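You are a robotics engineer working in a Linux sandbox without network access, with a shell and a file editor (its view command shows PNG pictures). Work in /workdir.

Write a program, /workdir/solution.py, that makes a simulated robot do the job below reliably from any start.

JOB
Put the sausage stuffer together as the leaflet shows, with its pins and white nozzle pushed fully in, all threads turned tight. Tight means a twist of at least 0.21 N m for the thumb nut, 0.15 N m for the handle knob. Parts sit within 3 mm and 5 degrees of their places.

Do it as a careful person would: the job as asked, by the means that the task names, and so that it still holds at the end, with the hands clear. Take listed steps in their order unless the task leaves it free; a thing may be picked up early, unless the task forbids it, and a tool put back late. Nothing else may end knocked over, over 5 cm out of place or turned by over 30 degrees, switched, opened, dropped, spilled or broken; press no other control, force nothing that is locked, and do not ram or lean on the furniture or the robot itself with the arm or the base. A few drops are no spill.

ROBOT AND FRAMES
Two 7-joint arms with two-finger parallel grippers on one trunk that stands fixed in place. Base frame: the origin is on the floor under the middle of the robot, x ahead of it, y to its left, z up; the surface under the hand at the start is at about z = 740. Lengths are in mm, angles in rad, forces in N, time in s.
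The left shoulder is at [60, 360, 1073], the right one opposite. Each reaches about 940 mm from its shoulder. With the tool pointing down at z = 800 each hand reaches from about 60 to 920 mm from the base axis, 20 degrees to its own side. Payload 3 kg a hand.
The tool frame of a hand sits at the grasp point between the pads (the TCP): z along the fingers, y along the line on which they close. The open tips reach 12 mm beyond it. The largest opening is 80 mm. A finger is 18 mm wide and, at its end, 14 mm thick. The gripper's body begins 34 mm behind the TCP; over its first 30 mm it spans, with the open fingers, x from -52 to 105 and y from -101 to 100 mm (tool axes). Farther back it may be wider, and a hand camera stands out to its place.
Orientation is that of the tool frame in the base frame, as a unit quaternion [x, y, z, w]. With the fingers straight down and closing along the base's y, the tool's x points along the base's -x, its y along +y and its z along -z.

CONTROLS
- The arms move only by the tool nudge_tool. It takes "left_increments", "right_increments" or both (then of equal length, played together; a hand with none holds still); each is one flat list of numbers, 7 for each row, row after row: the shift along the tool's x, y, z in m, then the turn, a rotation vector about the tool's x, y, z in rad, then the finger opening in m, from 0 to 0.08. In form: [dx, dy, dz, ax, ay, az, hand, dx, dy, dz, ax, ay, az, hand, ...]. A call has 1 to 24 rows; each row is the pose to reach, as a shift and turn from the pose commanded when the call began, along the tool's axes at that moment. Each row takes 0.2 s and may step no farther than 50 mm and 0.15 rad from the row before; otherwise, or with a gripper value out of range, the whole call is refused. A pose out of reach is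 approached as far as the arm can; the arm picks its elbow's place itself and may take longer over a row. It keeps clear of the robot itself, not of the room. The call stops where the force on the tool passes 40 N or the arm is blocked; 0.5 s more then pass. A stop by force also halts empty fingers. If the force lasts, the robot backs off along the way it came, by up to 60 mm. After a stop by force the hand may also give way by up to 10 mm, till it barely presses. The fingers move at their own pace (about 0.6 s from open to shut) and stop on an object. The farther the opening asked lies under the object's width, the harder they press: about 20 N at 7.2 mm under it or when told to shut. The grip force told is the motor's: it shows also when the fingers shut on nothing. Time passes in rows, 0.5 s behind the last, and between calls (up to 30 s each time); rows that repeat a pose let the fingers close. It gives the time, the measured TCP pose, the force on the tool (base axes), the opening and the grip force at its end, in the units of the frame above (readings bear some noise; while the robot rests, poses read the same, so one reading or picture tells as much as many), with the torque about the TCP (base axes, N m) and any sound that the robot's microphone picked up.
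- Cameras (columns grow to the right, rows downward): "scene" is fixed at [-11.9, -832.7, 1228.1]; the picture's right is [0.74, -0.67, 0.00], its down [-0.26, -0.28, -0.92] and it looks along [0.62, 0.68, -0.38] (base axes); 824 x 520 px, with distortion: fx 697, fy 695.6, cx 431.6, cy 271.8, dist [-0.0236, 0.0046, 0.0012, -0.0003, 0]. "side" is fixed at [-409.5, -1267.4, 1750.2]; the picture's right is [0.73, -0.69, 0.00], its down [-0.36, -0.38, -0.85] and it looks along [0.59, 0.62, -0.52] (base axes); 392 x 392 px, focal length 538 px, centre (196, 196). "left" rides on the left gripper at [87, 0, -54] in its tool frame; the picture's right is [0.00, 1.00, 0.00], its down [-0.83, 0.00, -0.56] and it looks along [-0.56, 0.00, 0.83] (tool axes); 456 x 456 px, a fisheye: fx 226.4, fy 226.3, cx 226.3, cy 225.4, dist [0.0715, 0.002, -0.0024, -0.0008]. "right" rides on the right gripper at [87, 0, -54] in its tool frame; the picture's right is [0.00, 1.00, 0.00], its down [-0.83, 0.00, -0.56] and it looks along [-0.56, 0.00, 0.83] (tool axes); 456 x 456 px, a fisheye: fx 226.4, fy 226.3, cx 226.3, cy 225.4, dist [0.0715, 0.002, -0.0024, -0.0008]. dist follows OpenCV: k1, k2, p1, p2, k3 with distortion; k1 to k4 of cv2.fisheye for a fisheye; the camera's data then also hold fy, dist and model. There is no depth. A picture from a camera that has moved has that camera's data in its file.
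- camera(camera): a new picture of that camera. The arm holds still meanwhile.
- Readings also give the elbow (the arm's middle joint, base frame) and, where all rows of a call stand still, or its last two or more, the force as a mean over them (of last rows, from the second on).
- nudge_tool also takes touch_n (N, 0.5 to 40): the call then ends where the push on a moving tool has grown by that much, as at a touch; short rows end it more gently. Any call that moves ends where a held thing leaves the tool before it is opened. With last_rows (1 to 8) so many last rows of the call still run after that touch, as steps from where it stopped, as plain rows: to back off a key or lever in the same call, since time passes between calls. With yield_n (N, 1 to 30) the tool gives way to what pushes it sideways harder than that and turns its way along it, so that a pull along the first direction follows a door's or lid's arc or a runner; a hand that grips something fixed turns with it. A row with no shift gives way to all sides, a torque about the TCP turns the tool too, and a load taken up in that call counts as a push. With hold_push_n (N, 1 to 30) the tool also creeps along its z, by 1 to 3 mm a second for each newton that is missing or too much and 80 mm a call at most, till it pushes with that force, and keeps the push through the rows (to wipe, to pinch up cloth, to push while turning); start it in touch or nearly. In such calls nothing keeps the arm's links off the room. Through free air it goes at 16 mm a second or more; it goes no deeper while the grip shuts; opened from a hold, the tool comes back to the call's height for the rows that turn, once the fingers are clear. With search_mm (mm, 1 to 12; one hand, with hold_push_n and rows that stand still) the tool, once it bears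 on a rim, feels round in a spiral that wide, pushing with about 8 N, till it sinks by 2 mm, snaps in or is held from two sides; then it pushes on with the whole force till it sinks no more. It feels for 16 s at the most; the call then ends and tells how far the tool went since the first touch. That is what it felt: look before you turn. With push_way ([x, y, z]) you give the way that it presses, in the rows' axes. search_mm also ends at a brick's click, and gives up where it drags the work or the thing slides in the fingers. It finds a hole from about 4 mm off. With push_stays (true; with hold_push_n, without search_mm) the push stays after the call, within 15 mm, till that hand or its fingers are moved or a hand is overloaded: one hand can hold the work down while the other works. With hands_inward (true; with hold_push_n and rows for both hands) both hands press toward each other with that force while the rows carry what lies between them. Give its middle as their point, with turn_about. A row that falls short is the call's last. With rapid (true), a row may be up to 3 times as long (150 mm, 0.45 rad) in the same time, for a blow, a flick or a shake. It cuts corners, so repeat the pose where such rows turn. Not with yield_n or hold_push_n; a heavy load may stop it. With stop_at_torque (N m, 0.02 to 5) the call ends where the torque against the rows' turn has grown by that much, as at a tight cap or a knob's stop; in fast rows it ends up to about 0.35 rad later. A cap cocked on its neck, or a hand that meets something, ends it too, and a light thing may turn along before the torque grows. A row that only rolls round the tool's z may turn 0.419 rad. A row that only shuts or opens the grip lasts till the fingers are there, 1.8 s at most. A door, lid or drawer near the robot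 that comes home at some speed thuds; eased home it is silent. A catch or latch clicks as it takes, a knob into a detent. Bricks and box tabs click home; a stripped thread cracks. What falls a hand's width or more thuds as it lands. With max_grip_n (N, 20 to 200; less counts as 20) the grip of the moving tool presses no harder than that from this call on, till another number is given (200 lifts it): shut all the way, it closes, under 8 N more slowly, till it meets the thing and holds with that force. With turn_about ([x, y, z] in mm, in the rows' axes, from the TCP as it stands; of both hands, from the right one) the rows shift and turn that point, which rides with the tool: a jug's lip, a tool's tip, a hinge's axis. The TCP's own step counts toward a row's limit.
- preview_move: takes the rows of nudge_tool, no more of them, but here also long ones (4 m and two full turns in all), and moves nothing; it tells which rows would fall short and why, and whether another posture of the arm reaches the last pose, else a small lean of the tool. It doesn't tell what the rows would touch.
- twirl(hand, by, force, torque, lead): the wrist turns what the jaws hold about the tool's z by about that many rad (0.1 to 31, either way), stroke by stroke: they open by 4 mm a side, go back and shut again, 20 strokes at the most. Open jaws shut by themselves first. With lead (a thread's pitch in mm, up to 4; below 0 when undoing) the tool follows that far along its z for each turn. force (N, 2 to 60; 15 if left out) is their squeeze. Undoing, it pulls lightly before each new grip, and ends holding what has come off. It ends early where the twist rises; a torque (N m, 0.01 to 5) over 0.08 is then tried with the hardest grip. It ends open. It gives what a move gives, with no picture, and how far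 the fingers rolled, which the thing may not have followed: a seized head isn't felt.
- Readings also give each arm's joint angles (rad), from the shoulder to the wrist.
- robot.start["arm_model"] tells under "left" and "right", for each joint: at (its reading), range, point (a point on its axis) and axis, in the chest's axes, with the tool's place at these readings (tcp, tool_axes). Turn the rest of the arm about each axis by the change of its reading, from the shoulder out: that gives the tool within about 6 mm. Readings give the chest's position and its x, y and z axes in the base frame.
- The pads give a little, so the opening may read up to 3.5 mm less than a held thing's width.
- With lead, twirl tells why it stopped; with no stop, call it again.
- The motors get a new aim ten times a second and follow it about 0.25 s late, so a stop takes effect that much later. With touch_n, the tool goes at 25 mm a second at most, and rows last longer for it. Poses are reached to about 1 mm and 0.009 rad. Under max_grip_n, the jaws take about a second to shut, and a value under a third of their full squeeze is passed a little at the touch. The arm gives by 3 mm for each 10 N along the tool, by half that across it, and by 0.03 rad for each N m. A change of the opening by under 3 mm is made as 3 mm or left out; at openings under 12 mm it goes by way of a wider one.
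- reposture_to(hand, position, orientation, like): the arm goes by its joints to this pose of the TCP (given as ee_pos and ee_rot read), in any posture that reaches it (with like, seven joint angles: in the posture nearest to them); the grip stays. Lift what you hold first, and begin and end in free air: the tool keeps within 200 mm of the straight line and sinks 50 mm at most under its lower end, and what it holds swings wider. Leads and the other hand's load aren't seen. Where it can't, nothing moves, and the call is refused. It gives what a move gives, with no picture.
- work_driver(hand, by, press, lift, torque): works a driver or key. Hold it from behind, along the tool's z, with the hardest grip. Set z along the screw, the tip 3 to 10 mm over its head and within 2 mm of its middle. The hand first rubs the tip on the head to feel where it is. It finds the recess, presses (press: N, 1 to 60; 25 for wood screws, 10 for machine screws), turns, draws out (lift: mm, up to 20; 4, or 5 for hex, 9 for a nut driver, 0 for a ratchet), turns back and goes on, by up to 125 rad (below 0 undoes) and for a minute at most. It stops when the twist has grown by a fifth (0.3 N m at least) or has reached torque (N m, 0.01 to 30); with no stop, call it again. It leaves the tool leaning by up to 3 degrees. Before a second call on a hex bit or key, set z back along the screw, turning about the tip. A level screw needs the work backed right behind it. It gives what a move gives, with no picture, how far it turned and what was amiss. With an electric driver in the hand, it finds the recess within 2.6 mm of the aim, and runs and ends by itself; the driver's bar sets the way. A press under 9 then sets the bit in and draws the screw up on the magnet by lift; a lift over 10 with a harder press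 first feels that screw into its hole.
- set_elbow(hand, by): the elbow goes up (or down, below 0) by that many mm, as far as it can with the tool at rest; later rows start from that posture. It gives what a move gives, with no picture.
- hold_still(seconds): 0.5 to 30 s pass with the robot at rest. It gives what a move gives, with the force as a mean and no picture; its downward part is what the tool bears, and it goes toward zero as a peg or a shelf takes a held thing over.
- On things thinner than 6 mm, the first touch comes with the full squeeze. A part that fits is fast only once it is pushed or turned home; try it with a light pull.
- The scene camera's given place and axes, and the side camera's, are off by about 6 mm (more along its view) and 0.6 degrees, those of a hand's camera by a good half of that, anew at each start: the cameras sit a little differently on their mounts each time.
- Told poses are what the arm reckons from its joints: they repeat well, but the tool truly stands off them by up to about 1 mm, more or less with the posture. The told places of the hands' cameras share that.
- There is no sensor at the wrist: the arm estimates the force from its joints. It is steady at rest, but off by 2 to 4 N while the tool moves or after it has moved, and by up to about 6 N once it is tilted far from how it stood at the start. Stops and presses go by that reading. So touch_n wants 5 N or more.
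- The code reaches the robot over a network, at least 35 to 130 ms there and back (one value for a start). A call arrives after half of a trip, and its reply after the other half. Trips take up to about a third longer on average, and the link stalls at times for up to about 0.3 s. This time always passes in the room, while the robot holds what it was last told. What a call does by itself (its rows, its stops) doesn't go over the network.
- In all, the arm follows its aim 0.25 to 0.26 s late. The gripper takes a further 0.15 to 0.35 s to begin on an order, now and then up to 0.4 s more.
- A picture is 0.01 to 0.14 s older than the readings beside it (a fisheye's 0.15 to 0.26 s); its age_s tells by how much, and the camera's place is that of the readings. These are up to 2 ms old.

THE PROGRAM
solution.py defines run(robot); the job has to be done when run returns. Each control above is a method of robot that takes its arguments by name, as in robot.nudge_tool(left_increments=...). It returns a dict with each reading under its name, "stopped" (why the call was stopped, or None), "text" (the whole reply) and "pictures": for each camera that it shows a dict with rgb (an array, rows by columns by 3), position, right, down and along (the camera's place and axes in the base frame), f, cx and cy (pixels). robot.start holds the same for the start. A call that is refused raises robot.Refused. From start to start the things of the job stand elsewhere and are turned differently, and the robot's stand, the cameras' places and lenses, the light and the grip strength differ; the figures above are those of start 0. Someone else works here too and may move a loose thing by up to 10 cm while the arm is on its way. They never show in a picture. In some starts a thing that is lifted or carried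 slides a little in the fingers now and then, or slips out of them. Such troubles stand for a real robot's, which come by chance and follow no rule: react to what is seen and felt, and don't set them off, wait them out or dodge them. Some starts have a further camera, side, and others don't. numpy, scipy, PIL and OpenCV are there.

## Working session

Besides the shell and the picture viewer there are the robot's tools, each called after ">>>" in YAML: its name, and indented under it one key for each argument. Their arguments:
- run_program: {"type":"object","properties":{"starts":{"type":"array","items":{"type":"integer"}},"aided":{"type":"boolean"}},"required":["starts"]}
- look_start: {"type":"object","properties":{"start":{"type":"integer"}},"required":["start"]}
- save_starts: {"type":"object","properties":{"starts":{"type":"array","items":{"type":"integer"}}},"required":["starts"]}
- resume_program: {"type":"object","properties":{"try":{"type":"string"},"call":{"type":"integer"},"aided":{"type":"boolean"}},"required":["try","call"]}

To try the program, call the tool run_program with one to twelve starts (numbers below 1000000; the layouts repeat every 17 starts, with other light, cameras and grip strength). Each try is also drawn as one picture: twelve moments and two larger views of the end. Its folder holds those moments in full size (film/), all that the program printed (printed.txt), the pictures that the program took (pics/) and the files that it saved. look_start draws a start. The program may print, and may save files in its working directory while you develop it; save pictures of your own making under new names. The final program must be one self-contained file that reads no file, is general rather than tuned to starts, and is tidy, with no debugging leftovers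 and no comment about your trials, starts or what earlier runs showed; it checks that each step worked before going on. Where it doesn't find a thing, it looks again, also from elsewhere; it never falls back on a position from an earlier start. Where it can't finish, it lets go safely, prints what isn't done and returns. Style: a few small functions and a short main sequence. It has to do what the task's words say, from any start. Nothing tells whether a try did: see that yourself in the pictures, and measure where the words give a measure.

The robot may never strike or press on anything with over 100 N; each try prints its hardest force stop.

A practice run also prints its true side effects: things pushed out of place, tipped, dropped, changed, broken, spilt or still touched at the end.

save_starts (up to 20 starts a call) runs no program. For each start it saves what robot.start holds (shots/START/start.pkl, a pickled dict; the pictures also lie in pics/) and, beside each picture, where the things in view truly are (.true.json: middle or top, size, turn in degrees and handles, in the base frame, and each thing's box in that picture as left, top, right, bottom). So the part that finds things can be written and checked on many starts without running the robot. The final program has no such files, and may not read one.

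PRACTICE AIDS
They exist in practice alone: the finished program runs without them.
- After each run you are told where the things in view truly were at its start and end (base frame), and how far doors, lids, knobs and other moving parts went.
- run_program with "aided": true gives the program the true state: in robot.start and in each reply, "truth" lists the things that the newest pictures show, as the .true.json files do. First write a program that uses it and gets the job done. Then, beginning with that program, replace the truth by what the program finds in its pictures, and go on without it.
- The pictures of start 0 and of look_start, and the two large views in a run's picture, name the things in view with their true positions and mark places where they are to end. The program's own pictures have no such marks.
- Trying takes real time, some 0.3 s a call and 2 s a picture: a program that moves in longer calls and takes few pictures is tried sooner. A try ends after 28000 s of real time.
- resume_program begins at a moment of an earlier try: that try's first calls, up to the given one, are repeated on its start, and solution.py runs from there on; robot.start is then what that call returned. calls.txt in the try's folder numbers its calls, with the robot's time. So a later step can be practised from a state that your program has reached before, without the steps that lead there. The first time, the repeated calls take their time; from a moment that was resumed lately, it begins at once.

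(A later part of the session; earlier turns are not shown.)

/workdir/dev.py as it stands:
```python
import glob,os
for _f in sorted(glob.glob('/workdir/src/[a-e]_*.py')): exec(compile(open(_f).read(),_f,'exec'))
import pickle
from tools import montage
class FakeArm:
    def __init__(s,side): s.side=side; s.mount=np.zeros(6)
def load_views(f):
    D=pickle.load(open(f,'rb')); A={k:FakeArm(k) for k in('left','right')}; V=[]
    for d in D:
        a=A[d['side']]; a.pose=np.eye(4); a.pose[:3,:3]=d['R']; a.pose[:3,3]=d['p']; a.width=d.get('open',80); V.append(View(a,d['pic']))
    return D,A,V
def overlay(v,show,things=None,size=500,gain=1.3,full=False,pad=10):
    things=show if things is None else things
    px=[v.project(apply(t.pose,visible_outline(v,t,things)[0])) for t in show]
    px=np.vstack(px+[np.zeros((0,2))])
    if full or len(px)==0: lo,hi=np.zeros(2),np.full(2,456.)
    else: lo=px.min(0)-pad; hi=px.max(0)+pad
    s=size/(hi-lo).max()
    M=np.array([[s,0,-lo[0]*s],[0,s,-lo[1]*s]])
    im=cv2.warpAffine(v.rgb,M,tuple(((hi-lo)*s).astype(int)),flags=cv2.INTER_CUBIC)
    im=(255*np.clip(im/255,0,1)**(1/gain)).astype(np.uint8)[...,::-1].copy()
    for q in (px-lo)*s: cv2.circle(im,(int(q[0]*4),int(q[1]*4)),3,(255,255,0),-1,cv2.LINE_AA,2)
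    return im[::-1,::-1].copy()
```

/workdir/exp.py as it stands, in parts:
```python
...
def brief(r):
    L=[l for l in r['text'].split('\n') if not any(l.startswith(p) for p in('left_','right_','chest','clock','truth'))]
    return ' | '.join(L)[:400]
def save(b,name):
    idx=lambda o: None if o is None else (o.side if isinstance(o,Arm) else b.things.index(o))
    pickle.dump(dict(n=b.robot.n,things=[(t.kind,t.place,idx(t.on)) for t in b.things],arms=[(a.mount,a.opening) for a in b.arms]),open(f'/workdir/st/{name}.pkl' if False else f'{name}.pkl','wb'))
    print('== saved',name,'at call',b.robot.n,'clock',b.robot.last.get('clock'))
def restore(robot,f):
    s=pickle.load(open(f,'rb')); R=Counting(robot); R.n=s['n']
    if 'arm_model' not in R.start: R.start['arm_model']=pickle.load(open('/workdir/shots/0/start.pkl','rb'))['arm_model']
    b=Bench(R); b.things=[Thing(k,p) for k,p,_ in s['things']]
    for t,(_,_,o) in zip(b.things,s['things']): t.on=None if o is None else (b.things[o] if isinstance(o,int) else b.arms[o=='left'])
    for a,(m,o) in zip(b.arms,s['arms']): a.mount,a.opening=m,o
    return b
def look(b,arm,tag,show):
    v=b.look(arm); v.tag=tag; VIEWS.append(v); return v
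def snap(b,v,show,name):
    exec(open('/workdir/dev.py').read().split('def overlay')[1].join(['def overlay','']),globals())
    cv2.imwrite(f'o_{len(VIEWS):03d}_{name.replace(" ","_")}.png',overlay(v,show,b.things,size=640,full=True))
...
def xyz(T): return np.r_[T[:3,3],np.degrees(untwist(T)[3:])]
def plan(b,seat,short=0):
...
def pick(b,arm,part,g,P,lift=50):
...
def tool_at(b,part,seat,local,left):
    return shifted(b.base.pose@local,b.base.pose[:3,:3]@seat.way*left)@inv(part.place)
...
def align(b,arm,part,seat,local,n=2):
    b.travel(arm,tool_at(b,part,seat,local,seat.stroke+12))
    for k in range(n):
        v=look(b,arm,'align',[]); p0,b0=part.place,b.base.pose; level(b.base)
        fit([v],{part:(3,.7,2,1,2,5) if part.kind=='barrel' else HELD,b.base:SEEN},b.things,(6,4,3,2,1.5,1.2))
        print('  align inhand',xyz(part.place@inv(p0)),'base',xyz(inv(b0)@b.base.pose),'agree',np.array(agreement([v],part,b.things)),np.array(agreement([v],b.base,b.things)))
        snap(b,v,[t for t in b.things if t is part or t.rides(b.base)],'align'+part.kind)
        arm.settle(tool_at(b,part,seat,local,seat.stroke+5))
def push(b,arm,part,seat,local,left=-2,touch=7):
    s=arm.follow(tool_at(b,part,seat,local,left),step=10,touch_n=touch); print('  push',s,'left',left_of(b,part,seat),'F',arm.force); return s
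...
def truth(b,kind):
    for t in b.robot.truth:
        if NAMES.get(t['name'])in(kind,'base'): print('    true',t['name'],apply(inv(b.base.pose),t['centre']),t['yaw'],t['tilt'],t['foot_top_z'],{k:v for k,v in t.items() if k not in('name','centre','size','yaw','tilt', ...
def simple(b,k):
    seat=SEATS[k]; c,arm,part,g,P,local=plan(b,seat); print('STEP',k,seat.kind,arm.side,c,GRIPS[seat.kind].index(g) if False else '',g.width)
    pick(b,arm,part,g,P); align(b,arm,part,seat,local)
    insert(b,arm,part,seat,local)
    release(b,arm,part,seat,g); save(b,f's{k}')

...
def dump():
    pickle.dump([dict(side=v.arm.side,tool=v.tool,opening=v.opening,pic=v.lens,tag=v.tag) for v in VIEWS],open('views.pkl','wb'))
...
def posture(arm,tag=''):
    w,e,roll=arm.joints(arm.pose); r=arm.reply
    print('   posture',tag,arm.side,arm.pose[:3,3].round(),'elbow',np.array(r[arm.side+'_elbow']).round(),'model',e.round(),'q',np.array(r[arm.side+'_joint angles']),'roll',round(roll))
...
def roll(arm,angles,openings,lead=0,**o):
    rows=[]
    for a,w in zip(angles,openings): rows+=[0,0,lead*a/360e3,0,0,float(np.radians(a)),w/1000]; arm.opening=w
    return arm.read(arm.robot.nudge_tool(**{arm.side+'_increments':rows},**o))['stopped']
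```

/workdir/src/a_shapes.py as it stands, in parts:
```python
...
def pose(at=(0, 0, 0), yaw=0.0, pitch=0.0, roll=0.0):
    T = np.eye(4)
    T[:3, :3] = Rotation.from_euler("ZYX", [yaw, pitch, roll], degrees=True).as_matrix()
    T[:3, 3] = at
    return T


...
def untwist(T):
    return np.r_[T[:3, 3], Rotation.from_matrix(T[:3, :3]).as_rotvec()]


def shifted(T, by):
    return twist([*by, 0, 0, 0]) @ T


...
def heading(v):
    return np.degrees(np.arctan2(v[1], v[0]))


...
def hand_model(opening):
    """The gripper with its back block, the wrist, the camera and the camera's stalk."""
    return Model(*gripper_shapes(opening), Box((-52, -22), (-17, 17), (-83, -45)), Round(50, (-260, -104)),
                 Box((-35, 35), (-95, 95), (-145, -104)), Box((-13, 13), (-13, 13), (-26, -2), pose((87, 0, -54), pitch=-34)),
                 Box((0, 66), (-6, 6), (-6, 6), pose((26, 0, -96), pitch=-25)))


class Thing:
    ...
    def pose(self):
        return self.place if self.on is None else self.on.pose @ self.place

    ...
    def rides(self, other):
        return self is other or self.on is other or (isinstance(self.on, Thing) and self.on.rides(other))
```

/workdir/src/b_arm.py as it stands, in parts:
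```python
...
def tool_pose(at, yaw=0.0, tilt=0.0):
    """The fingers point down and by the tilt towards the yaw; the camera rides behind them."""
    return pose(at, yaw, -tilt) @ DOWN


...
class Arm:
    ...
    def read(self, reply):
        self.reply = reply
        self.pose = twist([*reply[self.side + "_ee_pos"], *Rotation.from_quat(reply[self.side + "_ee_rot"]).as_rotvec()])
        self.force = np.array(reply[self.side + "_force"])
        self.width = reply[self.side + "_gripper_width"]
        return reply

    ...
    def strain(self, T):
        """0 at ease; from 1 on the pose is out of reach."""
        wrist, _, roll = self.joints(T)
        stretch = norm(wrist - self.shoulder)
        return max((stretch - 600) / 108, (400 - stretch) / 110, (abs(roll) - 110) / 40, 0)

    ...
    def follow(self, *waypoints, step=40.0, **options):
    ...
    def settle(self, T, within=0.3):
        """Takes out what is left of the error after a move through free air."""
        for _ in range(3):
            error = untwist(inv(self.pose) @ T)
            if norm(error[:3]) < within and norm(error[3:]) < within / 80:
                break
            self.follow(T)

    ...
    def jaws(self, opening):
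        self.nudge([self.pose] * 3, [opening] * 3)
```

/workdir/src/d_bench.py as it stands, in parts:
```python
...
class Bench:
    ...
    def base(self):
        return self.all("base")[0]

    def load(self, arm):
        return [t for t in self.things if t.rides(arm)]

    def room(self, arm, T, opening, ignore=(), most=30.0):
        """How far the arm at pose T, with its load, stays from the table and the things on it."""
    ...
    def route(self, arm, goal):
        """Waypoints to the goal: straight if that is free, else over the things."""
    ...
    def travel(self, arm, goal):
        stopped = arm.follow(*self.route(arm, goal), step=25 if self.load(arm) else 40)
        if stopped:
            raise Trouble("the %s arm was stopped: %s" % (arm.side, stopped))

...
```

>>> resume_program:
  try: "023_start16"
  call: 466
  aided: true

```text
start 16: the program ran to its end; ended at 845 s after 54 calls; force stops 0; side effects: none; picture: runs/029_start16/film.png
truly, at the start (base frame, mm): stuffer base middle [641.0, -36.0, 768.0], turned -91.0 degrees; column middle [620.0, 245.0, 834.0], turned -95.0 degrees; lock pin middle [531.0, -205.0, 748.0], turned 172.0 degrees; column middle [616.0, 190.0, 834.0], turned -95.0 degrees; lock pin middle [659.0, -223.0, 748.0], turned -116.0 degrees; stuffer barrel middle [746.0, -371.0, 797.0], turned -173.0 degrees; wide nozzle middle [547.0, 203.0, 770.0], turned -76.0 degrees; plunger middle [464.0, -474.0, 850.0], turned -43.0 degrees; barrel cover middle [476.0, -19.0, 754.0], turned 178.0 degrees; cross bar middle [718.0, 263.0, 746.0], turned 94.0 degrees; plunger handle middle [445.0, 218.0, 748.0], turned 180.0 degrees; narrow nozzle middle [611.0, 138.0, 827.0], turned -95.0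 degrees; thumb nut middle [592.0, -260.0, 751.0], turned -159.0 degrees; thumb nut middle [449.0, 145.0, 751.0], turned 111.0 degrees; handle knob middle [455.0, -146.0, 752.0], turned 165.0 degrees; parts holder middle [579.0, 198.0, 767.0], turned -95.0 degrees
truly, at the end (base frame, mm): stuffer base middle [652.0, -35.0, 768.0], turned -88.0 degrees; column middle [659.0, -123.0, 844.0], turned -89.0 degrees; lock pin middle [648.0, -123.0, 780.0], turned -89.0 degrees; column middle [653.0, 53.0, 844.0], turned -88.0 degrees; lock pin middle [642.0, 53.0, 780.0], turned -89.0 degrees; stuffer barrel middle [641.0, -35.0, 813.0], turned -88.0 degrees; wide nozzle middle [549.0, -40.0, 777.0], turned -69.0 degrees; plunger middle [655.0, -35.0, 870.0], turned -39.0 degrees; barrel cover middle [656.0, -34.0, 878.0], turned -133.0 degrees; cross bar middle [655.0, -35.0, 912.0], turned 93.0 degrees; plunger handle middle [445.0, 218.0, 748.0], turned 180.0 degrees; narrow nozzle middle [708.0, -99.0, 813.0], turned -178.0 degrees; thumb nut middle [659.0, -123.0, 929.0], turned -32.0 degrees; thumb nut middle [449.0, 145.0, 751.0], turned 111.0 degrees; handle knob middle [455.0, -146.0, 752.0], turned 165.0 degrees; leaflet middle [912.0, 35.0, 873.0], turned -90.0 degrees
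es: 2'] None      [([659.0, -122.0, 934.0], -42.0, 0, [923.0, 945.0])]
5 ang 67 [ 657.2 -121.5  941. ] 45.2 7.8 s ['chest axes: [[1.0, 0.0, 0.0], [0.0, 1.0, 0.0], [0.0, 0.0, 1.0]]', 'fingers rolled: 2.356', 'strokes: 2'] None      [([659.0, -122.0, 933.0], -177.0, 0, [922.0, 944.0])]
6 ang 67 [ 658.  -121.3  941.3] 45.2 7.8 s ['chest axes: [[1.0, 0.0, 0.0], [0.0, 1.0, 0.0], [0.0, 0.0, 1.0]]', 'fingers rolled: 2.356', 'strokes: 2'] None      [([659.0, -122.0, 933.0], 48.0, 0, [922.0, 944.0])]
7 ang 68 [ 658.3 -121.4  940.8] 45.2 7.8 s ['chest axes: [[1.0, 0.0, 0.0], [0.0, 1.0, 0.0], [0.0, 0.0, 1.0]]', 'fingers rolled: 2.356', 'strokes: 2'] None      [([659.0, -123.0, 932.0], -87.0, 0, [921.0, 943.0])]
8 ang 67 [ 657.6 -122.6  941. ] 45.2 8.0 s ['chest axes: [[1.0, 0.0, 0.0], [0.0, 1.0, 0.0], [0.0, 0.0, 1.0]]', 'fingers rolled: 2.356', 'strokes: 2'] None      [([659.0, -123.0, 932.0], 138.0, 0, [921.0, 943.0])]
9 ang 68 [ 657.6 -122.2  940.8] 45.2 7.8 s ['chest axes: [[1.0, 0.0, 0.0], [0.0, 1.0, 0.0], [0.0, 0.0, 1.0]]', 'fingers rolled: 2.356', 'strokes: 2'] None      [([659.0, -122.0, 931.0], 3.0, 0, [920.0, 943.0])]
10 ang 67 [ 659.  -122.6  940.7] 45.2 7.8 s ['chest axes: [[1.0, 0.0, 0.0], [0.0, 1.0, 0.0], [0.0, 0.0, 1.0]]', 'fingers rolled: 2.356', 'strokes: 2'] None      [([659.0, -121.0, 931.0], -132.0, 1, [920.0, 942.0])]
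11 ang 67 [ 657.  -121.6  941.8] 45.2 7.8 s ['chest axes: [[1.0, 0.0, 0.0], [0.0, 1.0, 0.0], [0.0, 0.0, 1.0]]', 'fingers rolled: 2.356', 'strokes: 2'] None      [([659.0, -122.0, 930.0], 93.0, 0, [919.0, 942.0])]
12 ang 67 [ 657.8 -121.7  940.8] 45.2 7.7 s ['chest axes: [[1.0, 0.0, 0.0], [0.0, 1.0, 0.0], [0.0, 0.0, 1.0]]', 'fingers rolled: 2.356', 'strokes: 2'] None      [([659.0, -123.0, 930.0], -42.0, 0, [919.0, 941.0])]
13 ang 68 [ 657.6 -121.3  941.3] 45.2 7.8 s ['chest axes: [[1.0, 0.0, 0.0], [0.0, 1.0, 0.0], [0.0, 0.0, 1.0]]', 'fingers rolled: 2.356', 'strokes: 2'] None      [([659.0, -122.0, 930.0], -177.0, 0, [919.0, 941.0])]
14 ang 67 [ 658.  -122.7  941.1] 45.2 7.9 s ['chest axes: [[1.0, 0.0, 0.0], [0.0, 1.0, 0.0], [0.0, 0.0, 1.0]]', 'fingers rolled: 2.356', 'strokes: 2'] None      [([659.0, -123.0, 929.0], 48.0, 0, [918.0, 940.0])]
15 ang 11 [ 659.9 -121.8  940.5] 45.2 15.5 s ['fingers rolled: 1.134', 'strokes: 3', 'stopped: the twist at the wrist rose to the torque asked for'] the twist at the wrist rose to the torque asked for      [([659.0, -123.0, 929.0], -32.0, 0, [918.0, 940.0])]
== saved s11 at call 520 clock 844.7
```

```bash
cd /workdir
cat > solution.py <<'E'
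exec(open('/workdir/exp.py').read())
def run(robot):
    b=restore(robot,'/workdir/runs/029_start16/s11.pkl'); R,L=b.arms
    try:
        b.robot.hold_still(seconds=0.5); R.opening=45
        simple(b,12)
        k=13; seat=SEATS[k]; c,arm,part,g,P,local=plan(b,seat,0); print('STEP',k,seat.kind,arm.side,c,heading(local[:,0]))
        pick(b,arm,part,g,P); arm.opening=0; align(b,arm,part,seat,local); truth(b,'knob');truth(b,'plunger'); save(b,'knob')
        push(b,arm,part,seat,local,-2)
        v=look(b,arm,'',[]); truth(b,'knob'); snap(b,v,[t for t in b.things if t is part or t.rides(b.base)],'touch'); save(b,'knob2')
    finally: dump()
E
```

```text
(no output)
```

>>> resume_program:
  try: "029_start16"
  call: 520
  aided: true

```text
start 16: the program crashed; ended at 898 s after 36 calls; force stops 0; side effects: none; picture: runs/030_start16/film.png
truly, at the start (base frame, mm): stuffer base middle [641.0, -36.0, 768.0], turned -91.0 degrees; column middle [620.0, 245.0, 834.0], turned -95.0 degrees; lock pin middle [531.0, -205.0, 748.0], turned 172.0 degrees; column middle [616.0, 190.0, 834.0], turned -95.0 degrees; lock pin middle [659.0, -223.0, 748.0], turned -116.0 degrees; stuffer barrel middle [746.0, -371.0, 797.0], turned -173.0 degrees; wide nozzle middle [547.0, 203.0, 770.0], turned -76.0 degrees; plunger middle [464.0, -474.0, 850.0], turned -43.0 degrees; barrel cover middle [476.0, -19.0, 754.0], turned 178.0 degrees; cross bar middle [718.0, 263.0, 746.0], turned 94.0 degrees; plunger handle middle [445.0, 218.0, 748.0], turned 180.0 degrees; narrow nozzle middle [611.0, 138.0, 827.0], turned -95.0 degrees; thumb nut middle [592.0, -260.0, 751.0], turned -159.0 degrees; thumb nut middle [449.0, 145.0, 751.0], turned 111.0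 degrees; handle knob middle [455.0, -146.0, 752.0], turned 165.0 degrees; parts holder middle [579.0, 198.0, 767.0], turned -95.0 degrees
truly, at the end (base frame, mm): stuffer base middle [652.0, -35.0, 768.0], turned -88.0 degrees; column middle [659.0, -123.0, 844.0], turned -89.0 degrees; lock pin middle [648.0, -123.0, 780.0], turned -89.0 degrees; column middle [653.0, 53.0, 844.0], turned -88.0 degrees; lock pin middle [642.0, 53.0, 780.0], turned -89.0 degrees; stuffer barrel middle [641.0, -35.0, 813.0], turned -88.0 degrees; wide nozzle middle [549.0, -40.0, 777.0], turned -69.0 degrees; plunger middle [655.0, -35.0, 870.0], turned -39.0 degrees; barrel cover middle [656.0, -34.0, 878.0], turned -133.0 degrees; cross bar middle [655.0, -35.0, 912.0], turned 93.0 degrees; plunger handle middle [656.0, -35.0, 958.0], turned -88.0 degrees; narrow nozzle middle [708.0, -99.0, 813.0], turned -178.0 degrees; thumb nut middle [659.0, -123.0, 929.0], turned -32.0 degrees; thumb nut middle [449.0, 145.0, 751.0], turned 111.0 degrees; handle knob middle [565.0, -188.0, 754.0], turned 89.0 degrees; parts holder middle [578.0, 198.0, 767.0], turned -95.0 degrees
STEP 12 handle right 9.839593716122168  26
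 pick handle right moved [ 2.39  0.48  0.    0.    0.   -0.27] agree (np.float64(0.5514165204243118), 250)
  down None [ 0.59  0.02  0.4   0.34 -0.34 -0.27]
  width 25.8 26.2 F [-0.5 -1.2  2.9] [-0.11 -0.58  0.3   0.34 -0.34 -0.15]
  lifted None 25.8 F [-0.5 -0.4  1.6] M [-0.01, -0.06, -0.09]
  align inhand [-0.29 -1.22  0.58  0.04 -0.14 -0.24] base [-0.4   0.01  0.27 -0.07 -0.02  0.28] agree [  0.74 329.  ] [  0.52 286.  ]
  align inhand [-0.   -0.04 -0.07  0.01 -0.08 -0.01] base [ 0.22  0.04  0.08  0.03  0.01 -0.02] agree [  0.72 329.  ] [  0.54 282.  ]
  push None left [-0.41 -0.16 -0.61] F [-1.3 -0.4  5.3]
  check None [ 0.62 -0.13 -0.4  -0.39 -0.19 -0.16] [  0.77 282.  ]
    true stuffer base [ 0.83 -5.25 28.12] -88.0 0 [740.0, 796.0] {}
    true plunger handle [  0.96  -0.92 218.12] -88.0 0 [950.0, 966.0] {}
== saved s12 at call 545 clock None
STEP 13 knob right 5.632581663216262 180.0
 pick knob right moved [-1.38 -0.62  0.    0.    0.    0.  ] agree (np.float64(0.4856659550919741), 130)
  down None [ 0.12  0.32  0.   -0.11 -0.11  0.11]
  width 27.0 26.3 F [-0.3 -1.5  4.2] [ 0.12  0.32  0.   -0.11 -0.11  0.11]
  lifted None 27.0 F [-1.9 -2.4  1. ] M [0.25, -0.24, -0.06]
Traceback (most recent call last):
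  File "solution.py", line 8, in run
    pick(b,arm,part,g,P); arm.opening=0; align(b,arm,part,seat,local); truth(b,'knob');truth(b,'plunger'); save(b,'knob')
                                         ~~~~~^^^^^^^^^^^^^^^^^^^^^^^
  File "<string>", line 81, in align
  File "<string>", line 156, in _t
  File "/workdir/src/d_bench.py", line 56, in travel
    raise Trouble("the %s arm was stopped: %s" % (arm.side, stopped))
<run_path>.Trouble: the right arm was stopped: stopped in row 5 (right hand): the held thing left the tool; the commanded pose is now the measured one
```

```bash
cd /workdir && tail -16 runs/030_start16/calls.txt | cut -c1-200; tail -8 runs/015_start16/calls.txt | cut -c1-200
```

```text
541 876.6 s nudge_tool
542 878.2 s nudge_tool
543 879.4 s nudge_tool
544 880.6 s hold_still
545 880.6 s camera
546 886.0 s nudge_tool
547 886.8 s nudge_tool
548 888.0 s hold_still
549 888.1 s camera
550 888.9 s nudge_tool
551 890.5 s nudge_tool
552 892.1 s nudge_tool
553 893.2 s hold_still
554 894.8 s nudge_tool
555 895.9 s hold_still
556 897.6 s nudge_tool
275 367.6 s camera
276 368.7 s nudge_tool
277 370.2 s nudge_tool
278 371.8 s nudge_tool
279 372.9 s hold_still
280 374.5 s nudge_tool
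281 375.6 s hold_still
282 376.7 s nudge_tool
```

View /workdir/runs/030_start16/film.png

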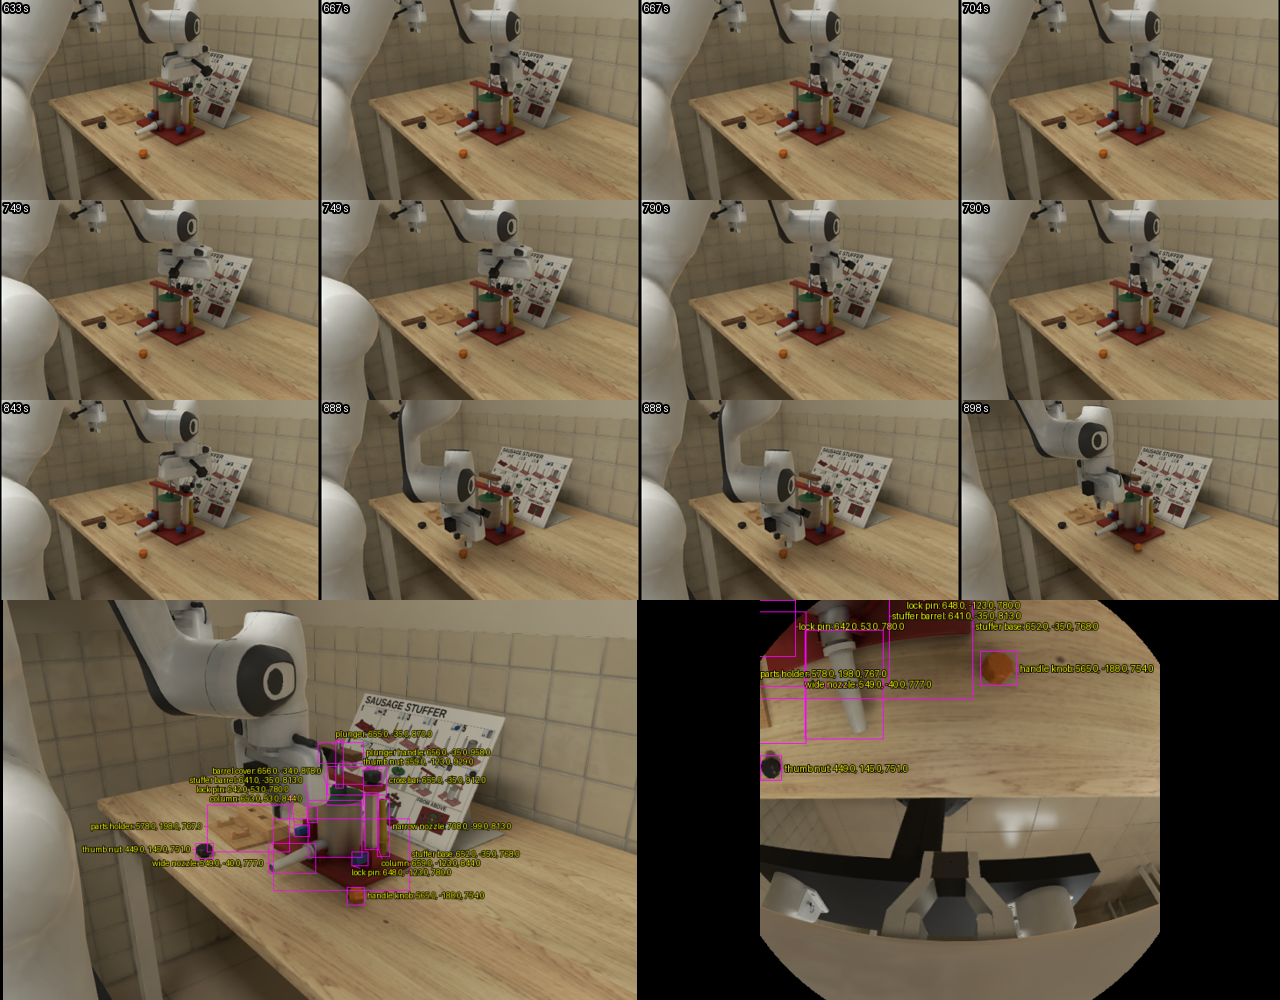

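```bash
cd /workdir && cat > solution.py <<'E'
exec(open('/workdir/exp.py').read())
def run(robot):
    b=restore(robot,'/workdir/runs/030_start16/s12.pkl'); R,L=b.arms
    R.opening=0
    def show(t):
        r=R.reply; print(t,r['clock'] if 'clock' in r else '',R.pose[:3,3],R.width,r['right_gripper_force'],R.force,brief(r)[60:],end=''); b.robot.camera(camera='right'); print([(x['centre'],x['yaw'],x['tilt']) for x in b.robot.truth if 'knob' in x['name']])
    R.read(b.robot.hold_still(seconds=0.5)); show('start')
    for i in range(2):
        s=R.follow(shifted(R.pose,UP*110),step=25); show(s)
    for i in range(4):
        s=R.follow(shifted(R.pose,UP*150*(-1 if i%2==0 else 1)),step=40); show(s)
    for i in range(4):
        s=R.follow(shifted(R.pose,np.array([0,-150,0])*(1 if i%2==0 else -1)),step=45); show(s)
E
```

```text
(no output)
```

>>> resume_program:
  try: "030_start16"
  call: 555
  aided: true

```text
start 16: the program ran to its end; ended at 913 s after 22 calls; force stops 0; side effects: stuff knob is still touched; picture: runs/031_start16/film.png
truly, at the start (base frame, mm): stuffer base middle [641.0, -36.0, 768.0], turned -91.0 degrees; column middle [620.0, 245.0, 834.0], turned -95.0 degrees; lock pin middle [531.0, -205.0, 748.0], turned 172.0 degrees; column middle [616.0, 190.0, 834.0], turned -95.0 degrees; lock pin middle [659.0, -223.0, 748.0], turned -116.0 degrees; stuffer barrel middle [746.0, -371.0, 797.0], turned -173.0 degrees; wide nozzle middle [547.0, 203.0, 770.0], turned -76.0 degrees; plunger middle [464.0, -474.0, 850.0], turned -43.0 degrees; barrel cover middle [476.0, -19.0, 754.0], turned 178.0 degrees; cross bar middle [718.0, 263.0, 746.0], turned 94.0 degrees; plunger handle middle [445.0, 218.0, 748.0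], turned 180.0 degrees; narrow nozzle middle [611.0, 138.0, 827.0], turned -95.0 degrees; thumb nut middle [592.0, -260.0, 751.0], turned -159.0 degrees; thumb nut middle [449.0, 145.0, 751.0], turned 111.0 degrees; handle knob middle [455.0, -146.0, 752.0], turned 165.0 degrees; parts holder middle [579.0, 198.0, 767.0], turned -95.0 degrees
truly, at the end (base frame, mm): stuffer base middle [652.0, -35.0, 768.0], turned -88.0 degrees; column middle [659.0, -123.0, 844.0], turned -89.0 degrees; lock pin middle [648.0, -123.0, 780.0], turned -89.0 degrees; column middle [653.0, 53.0, 844.0], turned -88.0 degrees; lock pin middle [642.0, 53.0, 780.0], turned -89.0 degrees; stuffer barrel middle [641.0, -35.0, 813.0], turned -88.0 degrees; wide nozzle middle [549.0, -40.0, 777.0], turned -69.0 degrees; plunger middle [655.0, -35.0, 870.0], turned -39.0 degrees; barrel cover middle [656.0, -34.0, 878.0], turned -133.0 degrees; cross bar middle [655.0, -35.0, 912.0], turned 93.0 degrees; plunger handle middle [656.0, -35.0, 958.0], turned -88.0 degrees; narrow nozzle middle [708.0, -99.0, 813.0], turned -178.0 degrees; thumb nut middle [659.0, -123.0, 929.0], turned -32.0 degrees; thumb nut middle [449.0, 145.0, 751.0], turned 111.0 degrees; handle knob middle [454.0, -145.0, 1021.0], turned 163.0 degrees; parts holder middle [578.0, 198.0, 767.0], turned -95.0 degrees
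start 897.0 [ 455.6 -145.1  807.8] 27.0 26.5 [-2.  -2.4  1. ] [([454.0, -145.0, 802.0], 164.0, 0)]
None 898.7 [ 455.3 -145.2  917.9] 27.0 26.4 [-1.1 -0.6  2. ] 873][([454.0, -145.0, 912.0], 164.0, 0)]
None 900.4 [ 455.6 -145.2 1027.5] 27.0 25.7 [-0.6 -1.4  1.1] 873][([454.0, -145.0, 1022.0], 164.0, 0)]
None 901.9 [ 455.1 -145.6  878.2] 27.0 25.7 [-0.2 -0.9  1.3] 047][([454.0, -145.0, 872.0], 164.0, 0)]
None 903.5 [ 456.  -145.9 1028.3] 27.0 26.0 [-0.7 -2.3  1.4] 873][([454.0, -145.0, 1022.0], 164.0, 0)]
None 905.1 [ 455.5 -145.4  877.9] 27.0 25.4 [-1.6 -0.7  1.2] 047][([454.0, -145.0, 872.0], 164.0, 0)]
None 906.6 [ 456.3 -145.1 1028.1] 27.0 26.0 [-0.4 -0.6  1.3] 873][([455.0, -145.0, 1022.0], 164.0, 0)]
None 908.1 [ 456.4 -295.5 1027.8] 26.8 26.3 [-0.6 -0.4  1.7] 698][([455.0, -295.0, 1021.0], 164.0, 0)]
None 909.5 [ 455.8 -145.3 1027.9] 26.8 26.3 [-0.7 -1.4  0.5] 873][([455.0, -145.0, 1022.0], 164.0, 0)]
None 911.0 [ 456.5 -295.7 1027.6] 26.8 25.5 [ 0.3 -0.4  1.9] 698][([455.0, -295.0, 1021.0], 163.0, 0)]
None 912.6 [ 455.8 -145.4 1026.9] 26.8 26.1 [ 0.7 -0.2  0.5] 873][([454.0, -145.0, 1021.0], 163.0, 0)]
```

```bash
cd /workdir && cat > solution.py <<'E'
exec(open('/workdir/exp.py').read())
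def run(robot):
    b=restore(robot,'/workdir/runs/030_start16/s12.pkl'); R,L=b.arms
    R.opening=0; arm=R; seat=SEATS[13]; part=b.all('knob')[0]
    part.put(pose((454.5,-145.5,790),heading(-R.pose[:,0])),R)
    local=seat.place@pose(yaw=180)
    way=b.route(arm,tool_at(b,part,seat,local,seat.stroke+12))
    for T in way: print(xyz(inv(DOWN)@T)[3:],T[:3,3])
    s=arm.follow(*way,step=25); print(s,arm.width,arm.pose[:3,3],arm.reply['text'][-300:])
    if s: return
    b.robot.n=556
    align(b,arm,part,seat,local); truth(b,'knob');truth(b,'plunger'); save(b,'knob')
    push(b,arm,part,seat,local,-2)
    v=look(b,arm,'',[]); truth(b,'knob'); snap(b,v,[t for t in b.things if t is part or t.rides(b.base)],'touch'); save(b,'knob2')
E
```

```text
(no output)
```

>>> resume_program:
  try: "030_start16"
  call: 555
  aided: true

```text
start 16: the program ran to its end; ended at 913 s after 16 calls; force stops 0; side effects: stuff knob is still touched; picture: runs/032_start16/film.png
truly, at the start (base frame, mm): stuffer base middle [641.0, -36.0, 768.0], turned -91.0 degrees; column middle [620.0, 245.0, 834.0], turned -95.0 degrees; lock pin middle [531.0, -205.0, 748.0], turned 172.0 degrees; column middle [616.0, 190.0, 834.0], turned -95.0 degrees; lock pin middle [659.0, -223.0, 748.0], turned -116.0 degrees; stuffer barrel middle [746.0, -371.0, 797.0], turned -173.0 degrees; wide nozzle middle [547.0, 203.0, 770.0], turned -76.0 degrees; plunger middle [464.0, -474.0, 850.0], turned -43.0 degrees; barrel cover middle [476.0, -19.0, 754.0], turned 178.0 degrees; cross bar middle [718.0, 263.0, 746.0], turned 94.0 degrees; plunger handle middle [445.0, 218.0, 748.0], turned 180.0 degrees; narrow nozzle middle [611.0, 138.0, 827.0], turned -95.0 degrees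; thumb nut middle [592.0, -260.0, 751.0], turned -159.0 degrees; thumb nut middle [449.0, 145.0, 751.0], turned 111.0 degrees; handle knob middle [455.0, -146.0, 752.0], turned 165.0 degrees; parts holder middle [579.0, 198.0, 767.0], turned -95.0 degrees
truly, at the end (base frame, mm): stuffer base middle [652.0, -35.0, 768.0], turned -88.0 degrees; column middle [659.0, -123.0, 844.0], turned -89.0 degrees; lock pin middle [648.0, -123.0, 780.0], turned -89.0 degrees; column middle [654.0, 53.0, 844.0], turned -88.0 degrees; lock pin middle [642.0, 53.0, 780.0], turned -89.0 degrees; stuffer barrel middle [641.0, -35.0, 813.0], turned -88.0 degrees; wide nozzle middle [549.0, -40.0, 777.0], turned -69.0 degrees; plunger middle [655.0, -34.0, 870.0], turned -40.0 degrees; barrel cover middle [656.0, -34.0, 878.0], turned -133.0 degrees; cross bar middle [656.0, -35.0, 912.0], turned 92.0 degrees; plunger handle middle [655.0, -34.0, 958.0], turned -88.0 degrees; narrow nozzle middle [708.0, -99.0, 813.0], turned -178.0 degrees; thumb nut middle [659.0, -123.0, 929.0], turned -32.0 degrees; thumb nut middle [449.0, 145.0, 751.0], turned 111.0 degrees; handle knob middle [655.0, -34.0, 985.0], turned 74.0 degrees; leaflet middle [912.0, 35.0, 873.0], turned -90.0 degrees
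[  -0.18    0.18 -179.89] [ 455.6 -145.1 1007. ]
[ -0.12  -0.09 -92.54] [ 657.24  -35.09 1009.69]
[ -0.12  -0.09 -92.54] [ 657.24  -35.09 1009.69]
None 27.0 [ 656.6  -35.2 1008.8] gripper_force: 25.7
right_joint angles: [0.134, 0.494, 0.442, 1.592, -0.227, 1.107, -0.983]
right_elbow: [268.9, -296.0, 1316.0]
right joints allow a turn about the tool's z of: [3.142, -2.967]
chest position: [-0.2, 0.2, 1073.1]
chest axes: [[1.0, 0.0, 0.0001], [0.0, 1.0, 0.0], [-0.0001, 0.0, 1.0]]
  align inhand [-1.4  -1.3   0.63  0.02 -1.22  0.01] base [-0.24  0.24 -0.1   0.01 -0.04 -0.03] agree [  0.52 131.  ] [  0.55 316.  ]
  align inhand [-0.09  0.14  0.06 -0.04 -1.53 -0.  ] base [ 0.12 -0.34  0.07 -0.01  0.01 -0.01] agree [  0.57 133.  ] [  0.55 313.  ]
    true stuffer base [ 0.98 -5.16 28.15] -88.0 0 [740.0, 796.0] {}
    true handle knob [  0.24  -0.7  257.15] 76.0 3 [984.0, 1010.0] {}
    true stuffer base [ 0.98 -5.16 28.15] -88.0 0 [740.0, 796.0] {}
    true plunger [  1.14  -1.97 130.15] -39.0 0 [760.0, 980.0] {}
== saved knob at call 567 clock 910.5
  push stopped in row 3 (right hand): the force on the tool changed by as much as was asked; the commanded pose now lies on the row's line, as far along as the tool got left [-0.47 -0.26  6.81] F [-0.7 -2.6  1.8]
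    true stuffer base [ 0.98 -5.16 28.15] -88.0 0 [740.0, 796.0] {}
    true handle knob [  0.19  -1.72 245.15] 74.0 0 [973.0, 997.0] {}
== saved knob2 at call 570 clock None
```

```bash
cd /workdir && cat > solution.py <<'E'
exec(open('/workdir/exp.py').read())
def run(robot):
    b=restore(robot,'/workdir/runs/032_start16/knob2.pkl'); R,L=b.arms
    arm=R; arm.read(b.robot.hold_still(seconds=0.5))
    T=arm.pose
    def st():
        b.robot.camera(camera='right'); print([(t['name'][-6:],t['centre'],t['yaw']) for t in b.robot.truth if t['name'] in('handle knob','plunger','plunger handle')])
    s=roll(arm,[22.5,45,67.5],[0]*3,1.25); arm.jaws(42); st()
    for i in range(4):
        r=arm.read(b.robot.twirl(hand='right',by=12,force=60,torque=0.25,lead=1.25)); arm.opening=arm.width
        print(i,'ang %.0f'%np.degrees(untwist(inv(T)@arm.pose)[5]),arm.pose[:3,3],arm.width,r['clock'],r['text'].split('\n')[-3:],end=''); st()
        if r['stopped'] and 'twist' in r['stopped']: break
E
```

```text
(no output)
```

>>> resume_program:
  try: "032_start16"
  call: 570
  aided: true

```text
start 16: the program ran to its end; ended at 1125 s after 12 calls; force stops 0; side effects: none; picture: runs/033_start16/film.png
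truly, at the start (base frame, mm): stuffer base middle [641.0, -36.0, 768.0], turned -91.0 degrees; column middle [620.0, 245.0, 834.0], turned -95.0 degrees; lock pin middle [531.0, -205.0, 748.0], turned 172.0 degrees; column middle [616.0, 190.0, 834.0], turned -95.0 degrees; lock pin middle [659.0, -223.0, 748.0], turned -116.0 degrees; stuffer barrel middle [746.0, -371.0, 797.0], turned -173.0 degrees; wide nozzle middle [547.0, 203.0, 770.0], turned -76.0 degrees; plunger middle [464.0, -474.0, 850.0], turned -43.0 degrees; barrel cover middle [476.0, -19.0, 754.0], turned 178.0 degrees; cross bar middle [718.0, 263.0, 746.0], turned 94.0 degrees; plunger handle middle [445.0, 218.0, 748.0], turned 180.0 degrees; narrow nozzle middle [611.0, 138.0, 827.0], turned -95.0 degrees; thumb nut middle [592.0, -260.0, 751.0], turned -159.0 degrees; thumb nut middle [449.0, 145.0, 751.0], turned 111.0 degrees; handle knob middle [455.0, -146.0, 752.0], turned 165.0 degrees; parts holder middle [579.0, 198.0, 767.0], turned -95.0 degrees
truly, at the end (base frame, mm): stuffer base middle [652.0, -35.0, 768.0], turned -88.0 degrees; column middle [659.0, -123.0, 844.0], turned -89.0 degrees; lock pin middle [648.0, -123.0, 780.0], turned -89.0 degrees; column middle [654.0, 53.0, 844.0], turned -88.0 degrees; lock pin middle [642.0, 53.0, 780.0], turned -89.0 degrees; stuffer barrel middle [642.0, -36.0, 813.0], turned -90.0 degrees; wide nozzle middle [550.0, -37.0, 776.0], turned -75.0 degrees; plunger middle [656.0, -36.0, 870.0], turned 15.0 degrees; barrel cover middle [656.0, -36.0, 878.0], turned -126.0 degrees; cross bar middle [656.0, -35.0, 912.0], turned 92.0 degrees; plunger handle middle [657.0, -36.0, 958.0], turned -30.0 degrees; narrow nozzle middle [708.0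, -99.0, 813.0], turned -178.0 degrees; thumb nut middle [659.0, -123.0, 929.0], turned -32.0 degrees; thumb nut middle [449.0, 145.0, 751.0], turned 111.0 degrees; handle knob middle [656.0, -36.0, 978.0], turned 131.0 degrees; leaflet middle [912.0, 35.0, 873.0], turned -90.0 degrees
[('lunger', [656.0, -35.0, 870.0], -40.0), ('handle', [657.0, -35.0, 958.0], -89.0), ('e knob', [656.0, -35.0, 985.0], 5.0)]
0 ang 36 [657.8 -35.  991.4] 40.5 970.6 ['chest axes: [[1.0, 0.0, 0.0], [0.0, 1.0, 0.0], [0.0, 0.0, 1.0]]', 'fingers rolled: 12.008', 'strokes: 6'][('lunger', [657.0, -36.0, 870.0], -75.0), ('handle', [658.0, -37.0, 958.0], -123.0), ('e knob', [657.0, -36.0, 983.0], 34.0)]
1 ang 4 [657.1 -34.8 991.8] 40.5 1024.4 ['chest axes: [[1.0, 0.0, 0.0], [0.0, 1.0, 0.0], [0.0, 0.0, 1.0]]', 'fingers rolled: 12.008', 'strokes: 6'][('lunger', [657.0, -36.0, 870.0], -83.0), ('handle', [657.0, -36.0, 958.0], -131.0), ('e knob', [657.0, -36.0, 980.0], 65.0)]
2 ang 152 [655.3 -33.1 994. ] 40.5 1070.3 ['chest axes: [[1.0, 0.0, 0.0], [0.0, 1.0, 0.0], [0.0, 0.0, 1.0]]', 'fingers rolled: 12.008', 'strokes: 5'][('lunger', [657.0, -36.0, 870.0], -91.0), ('handle', [657.0, -37.0, 958.0], -136.0), ('e knob', [657.0, -36.0, 978.0], 98.0)]
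3 ang 120 [656.  -34.2 995.5] 39.5 1125.2 ['chest axes: [[1.0, 0.0, 0.0], [0.0, 1.0, 0.0], [0.0, 0.0, 1.0]]', 'fingers rolled: 12.008', 'strokes: 5'][('lunger', [656.0, -36.0, 870.0], 15.0), ('handle', [657.0, -36.0, 958.0], -30.0), ('e knob', [656.0, -36.0, 978.0], 131.0)]
```

```bash
cd /workdir && python -c "
import pickle
s=pickle.load(open('shots/0/start.pkl','rb'))
for k,v in s['arm_model']['right'].items(): print(k,v)
"; cat > solution.py <<'E'
exec(open('/workdir/exp.py').read())
def run(robot):
    b=restore(robot,'/workdir/runs/032_start16/knob2.pkl'); R,L=b.arms
    arm=R; arm.read(b.robot.hold_still(seconds=0.5)); arm.opening=42
    def st():
        b.robot.camera(camera='right'); print([(t['name'][-6:],t['centre'],t['yaw']) for t in b.robot.truth if t['name'] in('handle knob','plunger','plunger handle')])
    T=tool_pose((656.5,-35.5,988),heading(-arm.pose[:,0])+100); arm.follow(T); arm.settle(T); print(arm.reply['right_moment']); arm.jaws(0); print(arm.width); st()
    for f in (3,3,8,8,12,12,16,16,20,20):
        s=roll(arm,[5,10,15,20,20,20],[0]*6,0,hold_push_n=f)
        print(f,s,'ang %.0f'%np.degrees(untwist(inv(T)@arm.pose)[5]),arm.pose[:3,3],arm.width,arm.force,arm.reply['right_moment'],end=''); st()
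E
```

```text
at [0.27855, 0.08133, 0.08221, 2.13314, -0.00785, 0.92694, 0.36565]
range [[-2.86234, 2.86234], [-1.72788, 1.72788], [-2.86234, 2.86234], [0.10472, 3.03687], [-2.86234, 2.86234], [-0.57596, 3.12414], [-3.64774, 2.07694]]
point [[60.0, -360.0, 0.0], [60.0, -360.0, 0.0], [84.7, -352.9, 315.0], [161.6, -323.9, 308.3], [495.0, -197.1, 143.9], [495.0, -197.1, 143.9], [577.2, -165.6, 37.0]]
axis [[0.0, 0.0, 1.0], [-0.275, 0.9615, 0.0], [0.0781, 0.0223, 0.9967], [-0.3527, 0.9357, 0.0067], [0.7472, 0.2859, -0.5999], [-0.3571, 0.9341, 0.0004], [0.0003, 0.0005, -1.0]]
slides [False, False, False, False, False, False, False]
tcp [577.3, -165.5, -63.0]
tool_axes [[-1.0, 0.0004, -0.0003], [0.0004, 1.0, 0.0005], [0.0003, 0.0005, -1.0]]
```

>>> resume_program:
  try: "033_start16"
  call: 582
  aided: true

```text
start 16: the program ran to its end; ended at 1152 s after 27 calls; force stops 0; side effects: stuff knob is still touched; picture: runs/034_start16/film.png
truly, at the start (base frame, mm): stuffer base middle [641.0, -36.0, 768.0], turned -91.0 degrees; column middle [620.0, 245.0, 834.0], turned -95.0 degrees; lock pin middle [531.0, -205.0, 748.0], turned 172.0 degrees; column middle [616.0, 190.0, 834.0], turned -95.0 degrees; lock pin middle [659.0, -223.0, 748.0], turned -116.0 degrees; stuffer barrel middle [746.0, -371.0, 797.0], turned -173.0 degrees; wide nozzle middle [547.0, 203.0, 770.0], turned -76.0 degrees; plunger middle [464.0, -474.0, 850.0], turned -43.0 degrees; barrel cover middle [476.0, -19.0, 754.0], turned 178.0 degrees; cross bar middle [718.0, 263.0, 746.0], turned 94.0 degrees; plunger handle middle [445.0, 218.0, 748.0], turned 180.0 degrees; narrow nozzle middle [611.0, 138.0, 827.0], turned -95.0 degrees; thumb nut middle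 [592.0, -260.0, 751.0], turned -159.0 degrees; thumb nut middle [449.0, 145.0, 751.0], turned 111.0 degrees; handle knob middle [455.0, -146.0, 752.0], turned 165.0 degrees; parts holder middle [579.0, 198.0, 767.0], turned -95.0 degrees
truly, at the end (base frame, mm): stuffer base middle [652.0, -35.0, 768.0], turned -88.0 degrees; column middle [659.0, -123.0, 844.0], turned -90.0 degrees; lock pin middle [648.0, -123.0, 780.0], turned -89.0 degrees; column middle [654.0, 54.0, 844.0], turned -88.0 degrees; lock pin middle [642.0, 53.0, 780.0], turned -89.0 degrees; stuffer barrel middle [642.0, -36.0, 813.0], turned -90.0 degrees; wide nozzle middle [550.0, -37.0, 776.0], turned -75.0 degrees; plunger middle [657.0, -35.0, 870.0], turned -158.0 degrees; barrel cover middle [657.0, -36.0, 878.0], turned -126.0 degrees; cross bar middle [657.0, -35.0, 912.0], turned 92.0 degrees; plunger handle middle [657.0, -35.0, 958.0], turned 157.0 degrees; narrow nozzle middle [708.0, -99.0, 813.0], turned -178.0 degrees; thumb nut middle [660.0, -123.0, 929.0], turned -32.0 degrees; thumb nut middle [449.0, 145.0, 751.0], turned 111.0 degrees; handle knob middle [658.0, -35.0, 978.0], turned -56.0 degrees; leaflet middle [912.0, 35.0, 873.0], turned -90.0 degrees
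[0.05, -0.16, -0.09]
26.8
[('lunger', [656.0, -36.0, 870.0], 15.0), ('handle', [657.0, -36.0, 958.0], -30.0), ('e knob', [656.0, -36.0, 978.0], 131.0)]
3 None ang 20 [656.9 -35.5 988. ] 26.2 [-0.9  0.9  3.5] [-0.07, -0.12, -0.06][('lunger', [655.0, -36.0, 870.0], -1.0), ('handle', [656.0, -36.0, 958.0], -47.0), ('e knob', [655.0, -36.0, 978.0], 115.0)]
3 None ang 40 [656.7 -35.8 988. ] 25.5 [2.5 0.5 3.1] [-0.24, 0.11, -0.02][('lunger', [655.0, -36.0, 870.0], -15.0), ('handle', [656.0, -36.0, 958.0], -61.0), ('e knob', [655.0, -36.0, 978.0], 100.0)]
8 None ang 60 [657.4 -35.2 988. ] 25.5 [ 0.5 -2.1  8.6] [-0.22, -0.19, 0.03][('lunger', [655.0, -35.0, 870.0], -34.0), ('handle', [656.0, -35.0, 958.0], -79.0), ('e knob', [655.0, -35.0, 978.0], 81.0)]
8 None ang 80 [657.7 -35.6 988. ] 25.5 [ 0.  -2.9  8.7] [-0.18, -0.1, 0.0][('lunger', [655.0, -35.0, 870.0], -52.0), ('handle', [656.0, -35.0, 958.0], -98.0), ('e knob', [655.0, -34.0, 978.0], 61.0)]
12 None ang 100 [657.6 -35.8 987.7] 25.5 [-1.8 -3.5 12.5] [-0.13, -0.21, 0.02][('lunger', [656.0, -35.0, 870.0], -68.0), ('handle', [656.0, -35.0, 958.0], -114.0), ('e knob', [656.0, -34.0, 978.0], 41.0)]
12 None ang 120 [657.2 -35.7 987.7] 25.5 [-0.5 -3.7 13.5] [-0.13, -0.03, -0.03][('lunger', [656.0, -35.0, 870.0], -88.0), ('handle', [656.0, -35.0, 958.0], -133.0), ('e knob', [656.0, -34.0, 978.0], 21.0)]
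16 None ang 140 [656.9 -36.1 987.7] 25.5 [-2.6 -3.6 13.7] [-0.15, 0.04, 0.18][('lunger', [656.0, -34.0, 870.0], -107.0), ('handle', [656.0, -35.0, 958.0], -152.0), ('e knob', [656.0, -34.0, 978.0], 1.0)]
16 None ang 160 [657.2 -36.2 987.7] 25.5 [-2.6 -3.5 15.7] [-0.26, -0.08, 0.12][('lunger', [656.0, -34.0, 870.0], -123.0), ('handle', [656.0, -35.0, 958.0], -169.0), ('e knob', [657.0, -34.0, 978.0], -18.0)]
20 None ang 180 [657.3 -35.5 985.8] 26.0 [-2.5 -3.8 17.8] [0.13, 0.1, 0.14][('lunger', [657.0, -34.0, 870.0], -138.0), ('handle', [656.0, -35.0, 958.0], 176.0), ('e knob', [657.0, -34.0, 978.0], -36.0)]
20 None ang -161 [657.3 -35.9 984.9] 25.8 [-0.4 -2.  17.9] [0.08, 0.15, 0.1][('lunger', [657.0, -35.0, 870.0], -158.0), ('handle', [657.0, -35.0, 958.0], 157.0), ('e knob', [658.0, -35.0, 978.0], -56.0)]
```

```bash
cd /workdir && cat > solution.py <<'E'
exec(open('/workdir/exp.py').read())
def run(robot):
    b=restore(robot,'/workdir/runs/032_start16/knob2.pkl'); R,L=b.arms; b.robot.n=582
    arm=R; arm.read(b.robot.hold_still(seconds=0.5)); L.read(arm.reply); arm.opening=42
    def st():
        b.robot.camera(camera='right'); print([(t['name'][-6:],t['centre'],t['yaw']) for t in b.robot.truth if t['name'] in('handle knob','plunger','plunger handle')])
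    knob=b.all('knob')[0]; knob.put(b.base.pose@SEATS[13].place,b.base); h=b.all('handle')[0]
    c=np.array([656.5,-35.5,958]); az=-30; h.put(pose((*c[:2],950),az),b.base)
    T=tool_pose((656.5,-35.5,986),az+180+25); arm.follow(shifted(T,UP*70)); 
    G=tool_pose(c-42*np.array([np.cos(np.radians(az)),np.sin(np.radians(az)),0])+UP*1,az,60)
    print('gap',[round(hand_model(42).gap(hand_model(26),inv(T@pose(yaw=a))@G,50),1) for a in range(-30,100,10)], L.strain(G), b.room(L,G,46,[h]))
    arm.follow(shifted(T,UP*150))
    L.opening=46; pre=G@pose((0,0,-45)); b.travel(L,pre); posture(L); v=look(b,L,'',[]); snap(b,v,[t for t in b.things if t.rides(b.base)],'hold')
    print(L.follow(G,touch_n=8)); L.jaws(0); print(L.width,L.force); st()
    print(arm.follow(shifted(T,UP*30))); print(arm.follow(T,touch_n=8),arm.pose[:3,3],brief(arm.reply)); save(b,'hold')
    print(arm.reply['right_moment']); arm.jaws(0); print(arm.width); st()
    for f in range(10):
        s=roll(arm,[5,5,5],[0]*3,0)
        print(f,s,'ang %.0f'%np.degrees(untwist(inv(T)@arm.pose)[5]),arm.pose[:3,3],arm.width,arm.force,arm.reply['right_moment'],brief(arm.reply)[125:],end=''); st()
E
```

```text
(no output)
```

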